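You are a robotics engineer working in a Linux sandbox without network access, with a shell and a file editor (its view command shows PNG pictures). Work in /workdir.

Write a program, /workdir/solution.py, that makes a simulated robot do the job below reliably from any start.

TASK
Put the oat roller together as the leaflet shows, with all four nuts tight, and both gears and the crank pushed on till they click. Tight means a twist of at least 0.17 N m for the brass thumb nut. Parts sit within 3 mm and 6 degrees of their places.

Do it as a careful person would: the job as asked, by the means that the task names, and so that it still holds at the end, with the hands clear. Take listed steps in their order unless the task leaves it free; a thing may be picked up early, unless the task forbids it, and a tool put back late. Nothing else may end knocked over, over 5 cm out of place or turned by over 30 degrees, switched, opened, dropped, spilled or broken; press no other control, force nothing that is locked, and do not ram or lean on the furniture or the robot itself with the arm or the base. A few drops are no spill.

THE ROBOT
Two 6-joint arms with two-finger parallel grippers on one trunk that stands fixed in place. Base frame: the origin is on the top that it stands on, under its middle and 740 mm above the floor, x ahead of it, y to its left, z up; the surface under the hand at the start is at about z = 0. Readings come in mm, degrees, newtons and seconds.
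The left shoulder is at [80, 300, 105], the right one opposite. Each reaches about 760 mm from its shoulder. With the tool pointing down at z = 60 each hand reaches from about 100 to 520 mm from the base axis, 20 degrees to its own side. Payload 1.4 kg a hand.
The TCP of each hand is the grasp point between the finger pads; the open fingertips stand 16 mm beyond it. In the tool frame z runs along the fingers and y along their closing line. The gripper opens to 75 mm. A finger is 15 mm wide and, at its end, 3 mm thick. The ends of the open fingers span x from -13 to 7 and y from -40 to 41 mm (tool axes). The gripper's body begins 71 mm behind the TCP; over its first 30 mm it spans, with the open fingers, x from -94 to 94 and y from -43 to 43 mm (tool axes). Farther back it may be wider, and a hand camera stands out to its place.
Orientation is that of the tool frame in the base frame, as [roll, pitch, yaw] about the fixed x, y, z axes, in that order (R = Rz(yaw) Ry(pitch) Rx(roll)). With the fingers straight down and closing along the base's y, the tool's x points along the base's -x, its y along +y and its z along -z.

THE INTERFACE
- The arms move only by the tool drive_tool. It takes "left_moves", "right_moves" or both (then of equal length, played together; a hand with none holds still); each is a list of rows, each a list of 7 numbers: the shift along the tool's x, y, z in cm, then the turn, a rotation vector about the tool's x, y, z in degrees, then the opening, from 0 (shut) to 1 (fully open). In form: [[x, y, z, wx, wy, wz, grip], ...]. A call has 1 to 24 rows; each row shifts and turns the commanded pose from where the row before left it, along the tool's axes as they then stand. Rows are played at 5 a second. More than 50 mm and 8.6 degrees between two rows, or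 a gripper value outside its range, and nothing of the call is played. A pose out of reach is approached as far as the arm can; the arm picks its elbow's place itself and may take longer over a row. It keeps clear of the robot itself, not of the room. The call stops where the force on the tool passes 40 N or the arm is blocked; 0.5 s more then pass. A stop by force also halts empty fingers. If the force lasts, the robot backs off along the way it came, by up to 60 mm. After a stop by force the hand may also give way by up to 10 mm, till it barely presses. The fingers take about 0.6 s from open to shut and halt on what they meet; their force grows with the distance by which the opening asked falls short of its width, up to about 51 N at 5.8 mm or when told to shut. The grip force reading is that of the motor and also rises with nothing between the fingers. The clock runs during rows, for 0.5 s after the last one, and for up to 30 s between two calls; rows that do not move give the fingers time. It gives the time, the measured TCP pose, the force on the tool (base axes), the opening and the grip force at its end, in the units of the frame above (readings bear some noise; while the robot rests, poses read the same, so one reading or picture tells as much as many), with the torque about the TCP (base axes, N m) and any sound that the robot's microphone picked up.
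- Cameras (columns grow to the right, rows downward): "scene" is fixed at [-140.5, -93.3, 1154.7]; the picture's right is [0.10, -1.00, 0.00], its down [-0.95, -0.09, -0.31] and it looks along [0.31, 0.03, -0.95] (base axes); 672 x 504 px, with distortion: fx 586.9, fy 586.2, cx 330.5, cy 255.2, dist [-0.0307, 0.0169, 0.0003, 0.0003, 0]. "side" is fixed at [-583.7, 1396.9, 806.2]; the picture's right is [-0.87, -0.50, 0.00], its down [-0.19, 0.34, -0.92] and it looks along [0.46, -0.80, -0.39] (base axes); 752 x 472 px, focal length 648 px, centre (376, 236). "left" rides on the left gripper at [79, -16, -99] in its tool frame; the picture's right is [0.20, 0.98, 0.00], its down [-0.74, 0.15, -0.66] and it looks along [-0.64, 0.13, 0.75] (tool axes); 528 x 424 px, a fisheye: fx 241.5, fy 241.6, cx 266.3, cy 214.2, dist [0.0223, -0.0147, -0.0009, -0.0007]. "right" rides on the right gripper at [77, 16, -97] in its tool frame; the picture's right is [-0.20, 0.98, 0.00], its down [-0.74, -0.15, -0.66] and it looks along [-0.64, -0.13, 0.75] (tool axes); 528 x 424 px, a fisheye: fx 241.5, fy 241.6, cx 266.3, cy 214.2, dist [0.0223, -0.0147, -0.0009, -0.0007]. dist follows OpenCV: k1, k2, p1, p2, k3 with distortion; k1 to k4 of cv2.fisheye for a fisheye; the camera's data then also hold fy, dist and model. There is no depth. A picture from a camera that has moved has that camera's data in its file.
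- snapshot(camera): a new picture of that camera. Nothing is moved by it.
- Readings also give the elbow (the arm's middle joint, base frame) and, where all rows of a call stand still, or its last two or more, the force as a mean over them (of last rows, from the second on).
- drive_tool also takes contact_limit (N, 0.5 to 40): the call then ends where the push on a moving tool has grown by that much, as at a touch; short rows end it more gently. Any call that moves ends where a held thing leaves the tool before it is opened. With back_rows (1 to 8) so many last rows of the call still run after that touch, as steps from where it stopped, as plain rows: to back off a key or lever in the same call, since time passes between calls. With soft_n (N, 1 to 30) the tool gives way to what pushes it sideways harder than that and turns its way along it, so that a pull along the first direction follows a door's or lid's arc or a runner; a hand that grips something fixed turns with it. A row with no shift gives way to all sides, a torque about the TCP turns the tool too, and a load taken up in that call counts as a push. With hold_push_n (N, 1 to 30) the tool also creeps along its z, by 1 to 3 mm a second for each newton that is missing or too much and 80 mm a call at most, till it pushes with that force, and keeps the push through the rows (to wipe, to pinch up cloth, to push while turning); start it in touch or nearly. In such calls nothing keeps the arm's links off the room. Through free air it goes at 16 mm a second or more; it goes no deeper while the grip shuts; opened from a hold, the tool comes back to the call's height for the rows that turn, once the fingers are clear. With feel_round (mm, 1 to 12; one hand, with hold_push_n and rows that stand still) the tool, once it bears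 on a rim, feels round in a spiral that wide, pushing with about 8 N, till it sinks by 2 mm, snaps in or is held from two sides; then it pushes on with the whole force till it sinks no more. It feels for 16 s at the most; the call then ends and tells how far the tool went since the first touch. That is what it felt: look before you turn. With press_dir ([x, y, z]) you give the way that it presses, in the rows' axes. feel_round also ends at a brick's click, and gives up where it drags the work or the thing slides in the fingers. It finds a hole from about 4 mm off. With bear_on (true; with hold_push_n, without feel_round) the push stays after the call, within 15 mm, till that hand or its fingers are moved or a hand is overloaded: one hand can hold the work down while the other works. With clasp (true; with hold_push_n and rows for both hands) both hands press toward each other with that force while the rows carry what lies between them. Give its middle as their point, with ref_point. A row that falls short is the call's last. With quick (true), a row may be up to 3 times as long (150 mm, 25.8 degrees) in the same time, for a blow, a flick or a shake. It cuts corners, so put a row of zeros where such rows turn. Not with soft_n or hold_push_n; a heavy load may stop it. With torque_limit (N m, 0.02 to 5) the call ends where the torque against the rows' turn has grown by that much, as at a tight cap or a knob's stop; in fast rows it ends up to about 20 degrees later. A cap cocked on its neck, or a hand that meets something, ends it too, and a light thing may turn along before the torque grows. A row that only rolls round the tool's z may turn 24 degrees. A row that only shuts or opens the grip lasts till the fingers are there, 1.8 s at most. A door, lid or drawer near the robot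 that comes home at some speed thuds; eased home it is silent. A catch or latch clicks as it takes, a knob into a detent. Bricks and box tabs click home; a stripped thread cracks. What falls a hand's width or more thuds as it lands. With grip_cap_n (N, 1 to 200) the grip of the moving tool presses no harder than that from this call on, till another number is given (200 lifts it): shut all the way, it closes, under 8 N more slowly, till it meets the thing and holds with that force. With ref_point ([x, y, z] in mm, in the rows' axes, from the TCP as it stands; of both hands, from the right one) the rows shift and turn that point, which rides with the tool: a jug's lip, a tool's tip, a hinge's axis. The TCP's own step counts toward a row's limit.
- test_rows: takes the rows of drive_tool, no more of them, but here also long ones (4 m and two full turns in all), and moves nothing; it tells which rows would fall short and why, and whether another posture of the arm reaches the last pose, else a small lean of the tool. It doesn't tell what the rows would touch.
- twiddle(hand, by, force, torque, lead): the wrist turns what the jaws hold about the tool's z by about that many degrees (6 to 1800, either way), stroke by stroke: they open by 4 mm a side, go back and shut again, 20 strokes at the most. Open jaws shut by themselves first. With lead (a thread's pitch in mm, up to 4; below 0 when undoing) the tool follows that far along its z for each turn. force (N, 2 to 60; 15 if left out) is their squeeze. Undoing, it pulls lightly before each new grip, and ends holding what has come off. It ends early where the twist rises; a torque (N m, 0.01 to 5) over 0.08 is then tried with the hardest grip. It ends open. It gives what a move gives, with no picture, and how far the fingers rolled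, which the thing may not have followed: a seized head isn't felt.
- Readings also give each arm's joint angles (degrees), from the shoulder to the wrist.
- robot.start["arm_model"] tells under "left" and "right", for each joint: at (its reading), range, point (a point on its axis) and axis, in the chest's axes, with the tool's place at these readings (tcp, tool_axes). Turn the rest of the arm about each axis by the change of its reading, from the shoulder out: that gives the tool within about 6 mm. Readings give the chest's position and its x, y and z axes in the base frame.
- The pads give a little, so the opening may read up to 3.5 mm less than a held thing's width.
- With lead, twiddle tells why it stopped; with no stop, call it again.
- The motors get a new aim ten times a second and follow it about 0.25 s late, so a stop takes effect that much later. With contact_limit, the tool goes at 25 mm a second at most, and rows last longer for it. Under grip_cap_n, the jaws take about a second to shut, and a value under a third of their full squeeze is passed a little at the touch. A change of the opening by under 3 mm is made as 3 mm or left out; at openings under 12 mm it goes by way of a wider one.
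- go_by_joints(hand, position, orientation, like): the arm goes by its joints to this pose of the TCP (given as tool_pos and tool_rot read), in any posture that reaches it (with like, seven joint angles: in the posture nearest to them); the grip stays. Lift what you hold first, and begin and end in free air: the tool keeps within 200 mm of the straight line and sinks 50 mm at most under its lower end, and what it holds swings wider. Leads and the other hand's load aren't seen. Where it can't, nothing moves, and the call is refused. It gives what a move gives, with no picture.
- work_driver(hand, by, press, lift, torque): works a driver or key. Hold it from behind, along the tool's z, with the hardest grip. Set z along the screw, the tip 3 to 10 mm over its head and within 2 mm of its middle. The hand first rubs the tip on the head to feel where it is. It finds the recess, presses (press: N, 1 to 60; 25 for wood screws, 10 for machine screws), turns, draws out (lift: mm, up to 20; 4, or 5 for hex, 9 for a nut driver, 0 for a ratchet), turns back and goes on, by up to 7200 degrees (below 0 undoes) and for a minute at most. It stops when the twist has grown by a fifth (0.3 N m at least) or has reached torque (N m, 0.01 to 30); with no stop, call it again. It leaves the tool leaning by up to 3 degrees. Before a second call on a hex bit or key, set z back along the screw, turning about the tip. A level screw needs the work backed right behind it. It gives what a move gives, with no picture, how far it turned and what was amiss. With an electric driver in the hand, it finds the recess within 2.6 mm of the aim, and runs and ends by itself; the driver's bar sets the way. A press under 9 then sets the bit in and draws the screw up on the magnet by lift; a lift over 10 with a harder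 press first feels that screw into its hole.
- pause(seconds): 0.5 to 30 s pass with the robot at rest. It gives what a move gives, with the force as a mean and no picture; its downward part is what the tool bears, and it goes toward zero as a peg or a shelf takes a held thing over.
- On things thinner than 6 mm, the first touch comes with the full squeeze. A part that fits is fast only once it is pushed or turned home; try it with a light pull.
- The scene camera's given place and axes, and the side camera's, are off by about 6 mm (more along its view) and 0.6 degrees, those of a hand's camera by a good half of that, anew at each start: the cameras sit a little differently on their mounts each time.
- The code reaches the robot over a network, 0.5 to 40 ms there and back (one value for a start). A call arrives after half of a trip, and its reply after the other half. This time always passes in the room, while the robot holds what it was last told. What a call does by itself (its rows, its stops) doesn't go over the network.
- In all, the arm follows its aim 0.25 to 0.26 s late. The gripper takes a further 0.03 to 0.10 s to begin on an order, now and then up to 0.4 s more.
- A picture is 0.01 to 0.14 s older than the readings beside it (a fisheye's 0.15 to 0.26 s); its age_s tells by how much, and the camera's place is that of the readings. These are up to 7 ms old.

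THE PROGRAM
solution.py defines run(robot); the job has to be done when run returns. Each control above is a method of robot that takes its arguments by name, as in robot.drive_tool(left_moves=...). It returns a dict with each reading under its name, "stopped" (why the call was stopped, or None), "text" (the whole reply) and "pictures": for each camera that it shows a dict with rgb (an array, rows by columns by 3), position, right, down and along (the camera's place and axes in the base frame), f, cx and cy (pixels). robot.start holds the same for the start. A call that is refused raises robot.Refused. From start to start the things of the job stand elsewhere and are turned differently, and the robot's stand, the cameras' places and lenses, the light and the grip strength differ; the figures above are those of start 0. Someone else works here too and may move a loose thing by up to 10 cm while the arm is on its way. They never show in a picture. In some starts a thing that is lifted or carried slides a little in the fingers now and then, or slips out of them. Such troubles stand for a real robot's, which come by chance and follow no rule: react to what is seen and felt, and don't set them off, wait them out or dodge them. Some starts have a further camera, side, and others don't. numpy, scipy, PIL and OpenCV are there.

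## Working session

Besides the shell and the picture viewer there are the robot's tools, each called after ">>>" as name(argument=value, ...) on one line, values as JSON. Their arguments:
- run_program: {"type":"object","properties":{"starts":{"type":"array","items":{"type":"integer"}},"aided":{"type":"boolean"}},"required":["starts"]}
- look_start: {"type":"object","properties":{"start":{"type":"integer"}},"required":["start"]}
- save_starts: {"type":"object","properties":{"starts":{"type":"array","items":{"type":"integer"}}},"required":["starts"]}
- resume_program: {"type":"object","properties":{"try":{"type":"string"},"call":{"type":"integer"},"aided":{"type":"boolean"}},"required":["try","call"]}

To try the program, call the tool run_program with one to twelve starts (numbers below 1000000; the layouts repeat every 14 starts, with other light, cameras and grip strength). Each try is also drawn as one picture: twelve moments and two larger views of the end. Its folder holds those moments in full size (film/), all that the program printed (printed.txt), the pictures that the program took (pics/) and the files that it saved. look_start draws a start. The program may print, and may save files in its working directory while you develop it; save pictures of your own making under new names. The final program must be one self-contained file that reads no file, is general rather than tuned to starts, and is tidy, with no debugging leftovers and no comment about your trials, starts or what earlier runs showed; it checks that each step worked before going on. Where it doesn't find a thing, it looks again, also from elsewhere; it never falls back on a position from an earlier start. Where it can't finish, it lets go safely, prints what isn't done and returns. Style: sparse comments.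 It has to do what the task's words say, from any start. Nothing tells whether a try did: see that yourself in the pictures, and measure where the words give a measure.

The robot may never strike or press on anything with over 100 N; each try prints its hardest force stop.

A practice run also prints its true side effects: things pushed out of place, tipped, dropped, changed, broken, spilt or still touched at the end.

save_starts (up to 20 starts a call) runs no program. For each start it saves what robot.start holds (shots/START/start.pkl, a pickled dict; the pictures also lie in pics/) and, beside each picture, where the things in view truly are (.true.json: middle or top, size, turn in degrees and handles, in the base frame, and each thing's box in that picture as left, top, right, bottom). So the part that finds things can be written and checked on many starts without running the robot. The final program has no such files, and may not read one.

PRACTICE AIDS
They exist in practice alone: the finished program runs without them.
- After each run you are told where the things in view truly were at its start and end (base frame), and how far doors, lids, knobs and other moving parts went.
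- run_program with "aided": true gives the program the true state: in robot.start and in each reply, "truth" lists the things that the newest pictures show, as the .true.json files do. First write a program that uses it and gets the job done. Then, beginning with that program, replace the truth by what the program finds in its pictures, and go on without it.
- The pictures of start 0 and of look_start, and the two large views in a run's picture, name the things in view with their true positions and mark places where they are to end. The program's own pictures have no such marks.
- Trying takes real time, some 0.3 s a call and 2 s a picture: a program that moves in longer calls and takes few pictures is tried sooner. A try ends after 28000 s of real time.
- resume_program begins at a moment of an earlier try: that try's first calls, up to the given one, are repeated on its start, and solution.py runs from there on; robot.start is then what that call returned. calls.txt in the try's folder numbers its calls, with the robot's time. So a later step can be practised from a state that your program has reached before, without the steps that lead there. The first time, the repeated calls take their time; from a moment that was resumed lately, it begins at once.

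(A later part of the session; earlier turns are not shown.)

```bash
cd /workdir; ls; wc -l src/*.py
```

```text
ba1.pkl
ba1.py
ba2.pkl
ba2.py
ba_lib.py
col.py
dev.py
dims.py
e.py
ed.py
exp_lib.py
fd.py
fing.py
fs.py
kin1.py
kin2.py
kin3.py
layouts.pkl
lib0.py
m1.py
m2.py
m3.py
m4.py
mk.sh
mkx.sh
mock.py
more
ov.py
ov2.py
pics
plot.py
runs
seatpaths.pkl
shots
solution.py
src
start0
sv.py
t1.py
t2.py
t3.py
t4.py
tr.py
truthpose.py
v
vw.py
   231 src/a_geom.py
   137 src/b_shape.py
    67 src/c_view.py
   132 src/d_parts.py
   442 src/e_world.py
   226 src/g_plan.py
   307 src/h_find.py
   138 src/h_marm.py
   132 src/i_a_scout.py
   285 src/i_job.py
   272 src/j_kit.py
   119 src/k_haul.py
   108 src/z_dev.py
  2596 total
```

```bash
cd /workdir; cat src/a_geom.py src/b_shape.py
```

```text
from functools import cached_property, lru_cache
from itertools import islice, product

import cv2
import numpy as np
from scipy.linalg import block_diag
from scipy.spatial import ConvexHull, cKDTree
from scipy.spatial.distance import cdist
from scipy.spatial.transform import Rotation


# ---------------------------------------------------------------- poses

def unit(v):
    v = np.asarray(v, float)
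    return v / (np.linalg.norm(v, axis=-1, keepdims=True) + 1e-12)


def rotvec(w):
    return cv2.Rodrigues(np.asarray(w, float))[0]


def log_rot(R):
    return Rotation.from_matrix(R).as_rotvec()


def pose(R=None, p=(0, 0, 0)):
    T = np.eye(4)
    if R is not None:
        T[:3, :3] = R
    T[:3, 3] = p
    return T


def shift(x=0.0, y=0.0, z=0.0):
    return pose(None, (x, y, z))


def turn(axis, deg):
    a = np.radians(deg)
    i, j = (axis + 1) % 3, (axis + 2) % 3
    T = np.zeros(np.shape(a) + (4, 4))
    T[..., axis, axis] = T[..., 3, 3] = 1
    T[..., i, i] = T[..., j, j] = np.cos(a)
    T[..., j, i] = np.sin(a)
    T[..., i, j] = -T[..., j, i]
    return T


def rx(deg):
    return turn(0, deg)


def ry(deg):
    return turn(1, deg)


def rz(deg):
    return turn(2, deg)


def inv(T):
    return np.linalg.inv(T)


def apply(T, P):
    P = np.asarray(P, float)
    if T.ndim == 2:
        return P @ T[:3, :3].T + T[:3, 3]
    return P @ np.swapaxes(T[..., :3, :3], -1, -2) + (T[..., None, :3, 3] if P.ndim > 1 else T[..., :3, 3])


def moved(T, d):
    T = T.copy()
    T[..., :3, 3] += d
    return T


def nudge(T, twist):
    """T moved by a small turn and shift given in its own frame."""
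    return T @ pose(rotvec(twist[:3]), twist[3:])


def twist_of(T):
    return np.r_[log_rot(T[:3, :3]), T[:3, 3]]


def adjoint(T):
    R = T[:3, :3]
    return np.block([[R, np.zeros((3, 3))], [np.cross(T[:3, 3], R.T).T, R]])


def gap(A, B):
    """Distance (mm) and angle (degrees) between two poses."""
    c = (np.trace(A[:3, :3].T @ B[:3, :3]) - 1) / 2
    return float(np.linalg.norm(A[:3, 3] - B[:3, 3])), float(np.degrees(np.arccos(np.clip(c, -1, 1))))


def blend(A, B, t):
    R = A[:3, :3] @ rotvec(t * log_rot(A[:3, :3].T @ B[:3, :3]))
    return pose(R, (1 - t) * A[:3, 3] + t * B[:3, 3])


def yaw_of(T):
    return float(np.degrees(np.arctan2(T[1, 0] - T[0, 1], T[0, 0] + T[1, 1])))


def wrap(deg):
    return (deg + 180.0) % 360.0 - 180.0


DOWN = ry(180)


# ---------------------------------------------------------------- cameras

class Lens:
    def __init__(self, pic):
        self.fx, self.fy = pic['f'], pic.get('fy', pic['f'])
        self.cx, self.cy = pic['cx'], pic['cy']
        self.fish = pic.get('model') == 'fisheye'
        self.k = np.zeros(5)
        if pic.get('dist') is not None:
            self.k[:len(pic['dist'])] = pic['dist']
        self.h, self.w = pic['rgb'].shape[:2]

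    def _bend(self, x, y):
        k1, k2, p1, p2, k3 = self.k
        r2 = np.minimum(x * x + y * y, 2.0)
        g = 1 + r2 * (k1 + r2 * (k2 + r2 * k3))
        return (x * g + 2 * p1 * x * y + p2 * (r2 + 2 * x * x),
                y * g + p1 * (r2 + 2 * y * y) + 2 * p2 * x * y)

    def _swell(self, t):
        t2 = np.minimum(t * t, 2.2)
        k = self.k
        return 1 + t2 * (k[0] + t2 * (k[1] + t2 * (k[2] + t2 * k[3])))

    def project(self, P):
        P = np.asarray(P, float)
        x, y, z = P[..., 0], P[..., 1], P[..., 2]
        if self.fish:
            r = np.sqrt(x * x + y * y) + 1e-9
            t = np.arctan2(r, z)
            s = t * self._swell(t) / r
            x, y = x * s, y * s
        else:
            z = np.maximum(z, 1e-3)
            x, y = self._bend(x / z, y / z)
        return np.stack([self.cx + self.fx * x, self.cy + self.fy * y], -1)

    def rays(self, uv):
        uv = np.asarray(uv, float)
        a, b = (uv[..., 0] - self.cx) / self.fx, (uv[..., 1] - self.cy) / self.fy
        if self.fish:
            r = np.sqrt(a * a + b * b) + 1e-9
            t = r
            for _ in range(8):
                t = r / self._swell(t)
            return np.stack([a / r * np.sin(t), b / r * np.sin(t), np.cos(t)], -1)
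        x, y = a, b
        for _ in range(8):
            u, v = self._bend(x, y)
            x, y = x + a - u, y + b - v
        return unit(np.stack([x, y, np.ones_like(x)], -1))


def camera_pose(pic):
    u, _, vt = np.linalg.svd(np.array([pic['right'], pic['down'], pic['along']], float).T)
    return pose(u @ vt, pic['position'])


# ---------------------------------------------------------------- arm kinematics

UPPER, FORE, WRIST = 264.0, np.array([60.0, 245.0]), 74.0
TCP_FROM_WRIST = np.array([44.2, 0.0, 166.2])
STRAIGHT = float(np.degrees(np.arctan2(*FORE)))
Q_LOW = np.array([-148.0, -88, 2, -88, 2, -118])
Q_HIGH = np.array([173.0, 118, 175, 88, 178, 118])


class Chain:
    """Joints: yaw, three pitches, wrist swing, wrist roll."""

    def __init__(self, side):
        self.sign = -1.0 if side == 'left' else 1.0
        self.foot = np.array([60.0, -300.0 * self.sign, 104.8])

    def frames(self, q):
        q = np.moveaxis(np.asarray(q, float), -1, 0)
        F = [shift(*self.foot) @ rz(self.sign * q[0])]
        F.append(F[-1] @ shift(20) @ ry(q[1]))
        F.append(F[-1] @ shift(z=UPPER) @ ry(q[2]))
        F.append(F[-1] @ shift(-FORE[0], 0, FORE[1]) @ ry(q[3]))
        F.append(F[-1] @ shift(z=WRIST) @ rx(self.sign * (q[4] - 90)))
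        F.append(F[-1] @ rz(self.sign * q[5]))
        return F

    def forward(self, q):
        return self.frames(q)[-1] @ shift(*TCP_FROM_WRIST)

    def axes(self, F):
        return [s * f[..., :3, k] for f, k, s in zip(F, (2, 1, 1, 1, 0, 2), (self.sign, 1, 1, 1, self.sign, self.sign))]

    def effort(self, q, point, force):
        """Joint torques (N m) that put a force (base axes) on a point given in the tool frame."""
        F = self.frames(q)
        p = apply(F[-1], TCP_FROM_WRIST + point)
        return np.stack([np.sum(a * np.cross(p - f[..., :3, 3], force), -1) for f, a in zip(F, self.axes(F))], -1) / 1000

    def inverse(self, T):
        """Joint angles for one pose or a stack of poses, and the least margin to a limit (degrees)."""
        R = T[..., :3, :3]
        w = T[..., :3, 3] - R @ TCP_FROM_WRIST - self.foot
        yaw = np.arctan2(w[..., 1], w[..., 0])
        c, s = np.cos(yaw)[..., None], np.sin(yaw)[..., None]
        out, across, up = c * R[..., 0, :] + s * R[..., 1, :], c * R[..., 1, :] - s * R[..., 0, :], R[..., 2, :]
        pitch = np.arctan2(out[..., 2], up[..., 2]) % (2 * np.pi)
        swing = -np.arcsin(np.clip(across[..., 2], -1, 1))
        roll = np.arctan2(across[..., 0], across[..., 1])
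        r = np.hypot(w[..., 0], w[..., 1]) - 20 - WRIST * np.sin(pitch)
        z = w[..., 2] - WRIST * np.cos(pitch)
        fore, kink = np.hypot(*FORE), np.arctan2(*FORE)
        cos_elbow = (r * r + z * z - UPPER ** 2 - fore ** 2) / (2 * UPPER * fore)
        elbow = np.arccos(np.clip(cos_elbow, -1, 1))
        shoulder = np.arctan2(r, z) - np.arctan2(fore * np.sin(elbow), UPPER + fore * np.cos(elbow))
        q = np.degrees(np.stack([self.sign * yaw, shoulder, elbow + kink, pitch - shoulder - elbow - kink,
                                 np.pi / 2 + self.sign * swing, self.sign * roll], -1))
        margin = np.minimum(q - Q_LOW, Q_HIGH - q).min(-1)
        stretch = np.where(cos_elbow < 1, np.degrees(elbow) - 8, -8 - 100 * (cos_elbow - 1))
        return q, np.minimum(margin, stretch)


# ---------------------------------------------------------------- shapes

PAINTS = ('table', 'dark', 'green', 'red', 'brass', 'white', 'steel', 'wood')


class Shape:
    """A union of convex solids, with sampled creases, cylinder limbs and surface points."""

    def __init__(self, step=2.5):
        self.step = step
        self.solids, self.corners, self.paint = [], [], []
        self.lines, self.marks, self.rods = [], [], []

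    def _along(self, a, b):
        a, b = np.asarray(a, float), np.asarray(b, float)
        n = int(np.linalg.norm(b - a) / self.step + 0.63) or 1
        return a + np.outer((np.arange(n) + 0.5) / n, b - a), np.tile(unit(b - a), (n, 1))

    def _circle(self, centre, axis, r, n=None):
        n = n or max(12, int(2 * np.pi * r / self.step))
        u, v = np.eye(3)[(axis + 1) % 3], np.eye(3)[(axis + 2) % 3]
        t = 2 * np.pi * (np.arange(n)[:, None] + 0.5) / n
        return centre + r * (np.cos(t) * u + np.sin(t) * v), np.cos(t) * v - np.sin(t) * u

    def loft(self, a, b, paint, creases=True):
        """The convex solid between two matching polygons."""
        a, b = np.asarray(a, float), np.asarray(b, float)
        a2, b2 = np.roll(a, -1, 0), np.roll(b, -1, 0)
        normals = unit(np.vstack([np.cross(a, a2).sum(0), np.cross(b, b2).sum(0), np.cross(b2 - a, b - a2)]))
        corners = np.vstack([a, b])
        normals *= np.sign(np.sum(normals * (np.vstack([a[0], b[0], a]) - corners.mean(0)), 1))[:, None]
        self.solids.append(np.c_[normals, -(corners @ normals.T).max(0)])
        self.corners.append(corners)
        self.paint.append(paint)
        if creases:
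            for ends in ((a, a2), (b, b2), (a, b)):
                self.lines += [self._along(p, q) for p, q in zip(*ends)]
        return self

    def prism(self, axis, lo, hi, outline, paint):
        return self.loft(*[[np.roll([h, *p], axis) for p in outline] for h in (lo, hi)], paint)

    def box(self, x, y, z, paint):
        return self.prism(2, *z, [(x[0], y[0]), (x[1], y[0]), (x[1], y[1]), (x[0], y[1])], paint)

    def rod(self, axis, lo, hi, r, paint, at=(0, 0), r_hi=None, rims=(True, True)):
        ends, radii = [np.roll([h, *at], axis).astype(float) for h in (lo, hi)], (r, r_hi or r)
        self.loft(*[self._circle(e, axis, s, 12 if r < 8 else 20)[0] for e, s in zip(ends, radii)], paint, False)
        self.lines += [self._circle(e, axis, s) for e, s, rim in zip(ends, radii, rims) if rim]
        if r_hi is None:
            centres, axes = self._along(*ends)
            self.rods.append(np.c_[centres, axes, np.full(len(centres), r)])
        return self

    def hole(self, axis, level, r, at=(0, 0)):
        self.marks.append(self._circle(np.roll([level, *at], axis), axis, r))
        return self

    def depth(self, P):
        """Signed distance (a lower bound) of points from each solid."""
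        return np.maximum.reduceat(P @ self.planes[:, :3].T + self.planes[:, 3], self.first, -1)

    def done(self):
        self.planes = np.vstack(self.solids)
        self.first = np.cumsum([0] + [len(s) for s in self.solids[:-1]])
        self.hull = np.vstack(self.corners)
        self.middle = (self.hull.min(0) + self.hull.max(0)) / 2
        self.radius = np.linalg.norm(self.hull - self.middle, axis=1).max()
        P, D = (np.vstack(x) for x in zip(*self.lines))
        u = unit(np.cross(D, [0.31, 0.53, 0.79]))
        t = np.arange(16)[:, None, None] * np.pi / 8
        inside = self.depth(P + 0.7 * (np.cos(t) * u + np.sin(t) * np.cross(D, u))).min(-1) < 1e-6
        count = inside.sum(0)
        crease = (count < 7) | ((count > 9) & (count < 15))
        P, D = (np.vstack(x) for x in zip((P[crease], D[crease]), *self.marks))
        rods = np.vstack(self.rods) if self.rods else np.zeros((0, 7))
        self.point = np.vstack([P, rods[:, :3], rods[:, :3]])
        self.along = np.vstack([D, rods[:, 3:6], rods[:, 3:6]])
        self.limb = np.r_[np.zeros(len(P)), rods[:, 6], -rods[:, 6]]
        return self

    @cached_property
    def skin(self):
        """Points on the outer surface, and the paint at each."""
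        points, paints, pitch = [], [], max(2.0, self.step / 3)
        for corners, paint in zip(self.corners, self.paint):
            a, b = np.split(corners, 2)
            a2, b2 = np.roll(a, -1, 0), np.roll(b, -1, 0)
            quads = list(zip(a, a2, b, b2))
            quads += [(p, q, cap.mean(0), cap.mean(0)) for cap, cap2 in ((a, a2), (b, b2)) for p, q in zip(cap, cap2)]
            for p, q, r, s in quads:
                u = np.linspace(0, 1, int(max(np.linalg.norm(q - p), np.linalg.norm(s - r)) / pitch) + 2)[:, None]
                v = np.linspace(0, 1, int(np.linalg.norm(r - p) / pitch) + 2)[:, None, None]
                points.append(((1 - v) * (p + u * (q - p)) + v * (r + u * (s - r))).reshape(-1, 3))
                paints.append(np.full(len(points[-1]), PAINTS.index(paint)))
        P, paints = np.vstack(points), np.concatenate(paints)
        keep = np.unique(np.round(P / (1.5 * pitch)).astype(int), axis=0, return_index=True)[1]
        keep = keep[self.depth(P[keep]).min(1) > -0.3]
        return P[keep], paints[keep]

    @cached_property
    def balls(self):
        """Spheres (x, y, z, radius) that cover the surface."""
        P = self.skin[0]
        cell = np.unique(np.round(P / 24).astype(int), axis=0, return_inverse=True)[1].ravel()
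        groups = [P[cell == k] for k in range(cell.max() + 1)]
        centres = [(g.min(0) + g.max(0)) / 2 for g in groups]
        return np.array([[*c, np.linalg.norm(g - c, axis=1).max()] for c, g in zip(centres, groups)])

    def edges(self, eye):
        """Edge points as seen from eye (in the shape's frame)."""
        v = eye - self.point
        v -= self.along * np.sum(v * self.along, 1)[:, None]
        s = np.abs(self.limb) / np.maximum(np.linalg.norm(v, axis=1), 2 * np.abs(self.limb) + 1e-6)
        v = unit(v)
        return (self.point + (np.abs(self.limb) * s)[:, None] * v
                + (self.limb * np.sqrt(1 - s * s))[:, None] * np.cross(self.along, v))

    def cast(self, eye, P, swell=0.0):
        """Fraction of the way from eye to each point at which each solid is entered (inf: missed)."""
        a = self.planes[:, :3] @ eye + self.planes[:, 3] - swell
        b = (P - eye) @ self.planes[:, :3].T
        t = -a / np.where(np.abs(b) < 1e-9, 1e-9, b)
        enter = np.maximum.reduceat(np.where(b <= -1e-9, t, 0.0), self.first, 1)
        leave = np.minimum.reduceat(np.where(b > -1e-9, t, np.inf), self.first, 1)
        return np.where(enter < leave, enter, np.inf)

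    def hides(self, eye, P, swell=-0.25):
        d = unit(P - eye)
        c = self.middle - eye
        near = np.flatnonzero(np.linalg.norm(c - d * np.maximum(d @ c, 0)[:, None], axis=1) < self.radius + abs(swell))
        out = np.zeros(len(P), bool)
        if len(near):
            out[near] = self.cast(eye, P[near], swell).min(1) < 1
        return out
```

```bash
cd /workdir; cat src/c_view.py src/d_parts.py
```

```text
# ---------------------------------------------------------------- pictures

def lookup(image, uv, mode=cv2.INTER_LINEAR):
    flat = np.clip(np.asarray(uv, np.float32).reshape(-1, 2), -9, 9000)
    grid = np.zeros((len(flat) // 512 + 1, 512, 2), np.float32)
    grid.reshape(-1, 2)[:len(flat)] = flat
    out = cv2.remap(image, grid, None, mode).reshape(grid.size // 2, -1)[:len(flat)]
    return out.reshape(uv.shape[:-1] + image.shape[2:])


class View:
    def __init__(self, pic):
        self.lens = Lens(pic)
        self.rgb = pic['rgb'][..., :3].astype(np.float32)
        self.soft = cv2.GaussianBlur(self.rgb, (0, 0), 0.5)
        grain = np.abs(self.rgb - cv2.blur(self.rgb, (3, 3)))[self.rgb.sum(2) > 60]
        self.floor = 2.0 + 1.2 * float(np.median(grain))
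        self.fields = {}
        self.free = np.ones(self.rgb.shape[:2], np.uint8)

    def field(self, blur):
        """Edge strength with its doubled direction angle, blurred."""
        if not self.fields:
            im = cv2.GaussianBlur(self.rgb, (0, 0), 0.8)
            gx, gy = cv2.Scharr(im, -1, 1, 0) / 32, cv2.Scharr(im, -1, 0, 1) / 32
            a, b = (gx * gx - gy * gy).sum(2), 2 * (gx * gy).sum(2)
            power = np.hypot(a, b)
            size = np.sqrt(power)
            local = cv2.dilate(size, np.ones((5, 5), np.uint8))
            scale = power / (power + 4 * self.floor ** 2) * size / (local + 1e-3) / (power + 1e-3)
            self.fields[0] = np.dstack([a * scale, b * scale]).astype(np.float32)
        if blur not in self.fields:
            self.fields[blur] = cv2.GaussianBlur(self.fields[0], (0, 0), blur) * np.float32(np.hypot(1, blur))
        return self.fields[blur]

    def inside(self, Pc, uv):
        ok = (uv[..., 0] > 3) & (uv[..., 0] < self.lens.w - 4) & (uv[..., 1] > 3) & (uv[..., 1] < self.lens.h - 4)
        return ok & (unit(Pc)[..., 2] > 0.47) & (lookup(self.free, uv, cv2.INTER_NEAREST) > 0)

    def trace(self, Pc, Dc):
        """Pixels of edge points, their normals, and the pixels moved along these per mm."""
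        uv = self.lens.project(Pc)
        J = np.stack([self.lens.project(Pc + 0.05 * e) - uv for e in np.eye(3)], -1) / 0.05
        t = np.einsum('nij,nj->ni', J, Dc)
        n = unit(t)[:, ::-1] * [1, -1]
        return uv, n, np.einsum('ni,nij->nj', n, J), np.linalg.norm(t, axis=1)

    def peaks(self, uv, n, reach):
        """Offsets along n of the colour edges near uv, and their strengths (0 to 1)."""
        s = np.arange(-reach - 1, reach + 1.01, 0.5)
        line = uv[:, None] + s[:, None] * n[:, None]
        t = (n[:, ::-1] * [1, -1])[:, None]
        profile = sum(lookup(self.soft, line + k * t, cv2.INTER_CUBIC) for k in (-1, 0, 1)) / 3
        g = np.linalg.norm(profile[:, 2:] - profile[:, :-2], axis=2)
        a, b, c = g[:, :-2], g[:, 1:-1], g[:, 2:]
        offset = s[2:-2] + 0.25 * np.clip((a - c) / np.minimum(a - 2 * b + c, -1e-6), -1, 1)
        strength = b * b / (b * b + 6 * self.floor ** 2) * np.sqrt(b / (b.max(1, keepdims=True) + 1e-6))
        return offset, np.where((b >= a) & (b > c) & (b > self.floor), strength, 0.0)


def associate(offset, strength, expected, spread):
    """The likeliest edge for each point, and its weight."""
    like = strength * np.exp(-0.5 * ((offset - expected[:, None]) / spread) ** 2)
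    rows, best = np.arange(len(like)), like.argmax(1)
    return offset[rows, best], like[rows, best] ** 2 / (like.sum(1) + 0.1) / 0.9


# ---------------------------------------------------------------- the kit
# Kit frame: origin under the middle of the base, x along the rollers toward the gears, y toward the back stop.

PLATE, FRAME_TOP, BAR_TOP, STUD_TOP, SHAFT_Z = 20.0, 102.0, 112.0, 124.0, 96.5
STUD_X, STUD_Y, ROLLER_Y = 39.0, 42.0, 16.0
STUDS = [(a * STUD_X, b * STUD_Y) for a in (-1, 1) for b in (-1, 1)]
CRADLE_SEATS = ((-30, 25.5), (30, 25.5))


def add_walls(s, lo, hi, wall, paint):
    def ring(x, y, z):
        return [(-x, -y, z), (x, -y, z), (x, y, z), (-x, y, z)]
    loops = [(ring(x, y, z), ring(x - wall, y - wall, z)) for x, y, z in (lo, hi)]
    for k in range(4):
        s.loft(*[[out[k - 1], out[k], inner[k], inner[k - 1]] for out, inner in loops], paint)


def add_roller(s, kind, at=(0, 0)):
    fluted = kind == 'fluted roller'
    s.rod(0, -30, 30, 15.5, 'steel' if fluted else 'dark', at).rod(0, -46, -30, 4.9, 'steel', at)
    s.rod(0, 30, 72 if fluted else 48, 4.9, 'steel', at)
    if not fluted:
        s.rod(0, 48, 58.5, 4, 'steel', at)


@lru_cache(None)
def shape_of(kind, stock=()):
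    s = Shape(1.5 if kind in ('nut', 'white gear', 'brass gear') else 2.5)
    if kind == 'base':
        s.box((-85, 85), (-72, 72), (0, PLATE), 'dark').box((-26, 26), (59.5, 66), (PLATE, 30), 'dark')
        for at in STUDS:
            s.rod(2, PLATE, STUD_TOP, 2.9, 'steel', at)
    elif kind == 'frame':
        s.box((-7.9, 7.9), (-54, 54), (0, 71.5), 'green').box((7.9, 22), (-54, 54), (0, 6), 'green')
        s.prism(0, -7.9, 7.9, [(-10.5, 71.5), (10.5, 71.5), (10.5, 80), (8.5, 82), (-8.5, 82), (-10.5, 80)], 'green')
        s.loft(*[[(x, -46, 6), (x, 46, 6), (x, 3, 58), (x, -3, 58)] for x in (7.9, 10.6)], 'green', False)
        for a in (-1, 1):
            s.prism(0, -7.9, 7.9, [(a * 21.5, 71.5), (a * 54, 71.5), (a * 54, 82), (a * 23.5, 82), (a * 21.5, 80)], 'green')
            s.hole(2, 82, 3.9, (0, a * STUD_Y))
    elif kind == 'bar':
        s.box((-8, 8), (-54, 54), (0, 9.8), 'steel').rod(2, 9.8, 21, 2.3, 'steel')
        s.hole(2, 9.8, 3.8, (0, -STUD_Y)).hole(2, 9.8, 3.8, (0, STUD_Y))
    elif kind == 'nut':
        s.rod(2, 4, 15, 11.75, 'brass').hole(2, 15, 3.1)
    elif kind == 'white gear':
        s.rod(2, 0, 12, 17.6, 'white').hole(2, 12, 3.8).hole(2, 0, 3.8)
    elif kind == 'brass gear':
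        s.rod(2, 0, 12, 14.2, 'brass').hole(2, 12, 5).hole(2, 0, 5)
    elif kind in ROLLERS:
        add_roller(s, kind)
    elif kind == 'crank':
        s.rod(0, 0, 17, 10.8, 'green').hole(0, 0, 5).box((11.2, 17), (-6.5, 6.5), (-55, 0), 'green')
        s.rod(0, 11.2, 17, 6.5, 'green', (0, -55)).rod(0, 21, 58, 11, 'wood', (0, -55), rims=(False, False))
        s.rod(0, 58, 61, 11, 'wood', (0, -55), 8, rims=(False, True))
    elif kind == 'hopper':
        levels = [(30, 20.6, 0), (30, 20.6, 26), (54, 46, 66), (54, 46, 76)]
        for lo, hi in zip(levels, levels[1:]):
            add_walls(s, lo, hi, 3, 'white')
        for a in (-1, 1):
            s.box((a * 30, a * 47), (-20, 20), (0, 4.5), 'white').hole(2, 4.5, 3.6, (a * STUD_X, 0))
    elif kind == 'lid':
        s.box((-56, 56), (-48, 48), (6, 10.8), 'red').box((-49, 49), (-41, 41), (0, 6), 'red').rod(2, 15, 33, 12.5, 'red')
    elif kind == 'box':
        add_walls(s, (29, 58.4, 0), (29, 58.4, 40), 4.4, 'wood')
        s.box((-25, 25), (-55, 55), (0, 4), 'wood').rod(1, -77.5, -62.5, 9.4, 'red', (22, 0))
        s.rod(1, -62.5, -58.4, 5.5, 'red', (22, 0))
    elif kind == 'cradle':
        s.box((-50, 50), (-48, 48), (0, 4), 'wood')
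        for x in ((-44, -34), (34, 44)):
            s.box(x, (-48, 48), (4, 20.5), 'wood')
            for y in ((-48, -37.4), (-22.6, 22.6), (37.4, 48)):
                s.box(x, y, (20.5, 29.5), 'wood')
        for roller, at in zip(stock, CRADLE_SEATS):
            add_roller(s, roller, at)
    elif kind == 'leaflet':
        s.step = 12
        s.prism(1, -213, 213, [(0, 0), (263, 152), (0, 152)], 'steel')
    return s.done()


ROUND = ('nut', 'white gear', 'brass gear')
ROLLERS = ('fluted roller', 'black roller')
COUNT = {'base': 1, 'leaflet': 1, 'lid': 1, 'hopper': 1, 'frame': 2, 'cradle': 1, 'fluted roller': 1, 'black roller': 1,
         'box': 1, 'crank': 1, 'bar': 2, 'white gear': 1, 'brass gear': 1, 'nut': 4}
WEIGHT = {'frame': 4.0, 'bar': 1.3, 'fluted roller': 3.5, 'black roller': 3.5, 'hopper': 0.8, 'lid': 0.8,
          'box': 0.6, 'crank': 0.6}


# ---------------------------------------------------------------- the hand (tool frame)

FINGER = [(15.4, 5.5, -5, 0, 3.1, 3.1), (0, 5.7, -18.4, 0, 5.4, 5), (-30.6, 6.5, -46, 2, 14.5, 4), (-60, 6.1, -80, 3.6, 28, 15)]
FINGER_BULK = [(16, 7, -7, 0, 3.2, 3.2), (0, 7, -21, 0, 5.8, 5.8), (-31, 7.5, -49, 0, 15, 12), (-71, 8, -94, 0, 32, 30)]


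def camera_mount(sign):
    R = np.array([[-sign * 0.2029, -0.7385, -0.6430], [0.9792, -sign * 0.1531, -sign * 0.1331], [0, -0.6566, 0.7542]])
    u, _, vt = np.linalg.svd(R)
    return pose(u @ vt, (79.0, sign * 16.4, -99.5))


def add_fingers(s, sections, opening):
    for side in (-1, 1):
        loops = [[(x, side * (opening / 2 + y), z) for x, y in ((front, inner), (front, outer), (back, rear), (back, inner))]
                 for z, front, back, inner, outer, rear in sections]
        for a, b in zip(loops, loops[1:]):
            s.loft(a, b, 'dark', False)
            s.marks += [s._along(p, q) for p, q in zip(a, b)]
        s.marks += [s._along(loops[0][k], loops[0][k - 1]) for k in range(4)]
    s.lines = s.marks[:1]


@lru_cache(64)
def finger_shape(opening):
    s = Shape(1.5)
    add_fingers(s, FINGER, opening)
    return s.done()


@lru_cache(256)
def hand_shape(opening, sign=None):
    """The room that the hand takes; with sign, that arm's camera is included."""
    s = Shape(12)
    add_fingers(s, FINGER_BULK, opening)
    half = max(45, opening / 2 + 32)
    s.box((-94, 8), (-half, half), (-84, -62), 'dark').box((-88, 0), (-48, 48), (-100, -84), 'dark')
    s.rod(2, -200, -100, 33, 'dark', (-44, 0))
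    if sign:
        y = sign * 16.4
        s.box((60, 99), (y - 17, y + 17), (-120, -82), 'dark').box((-20, 70), sorted((-sign * 8, y + sign * 7)), (-124, -96), 'dark')
    return s.done()
```

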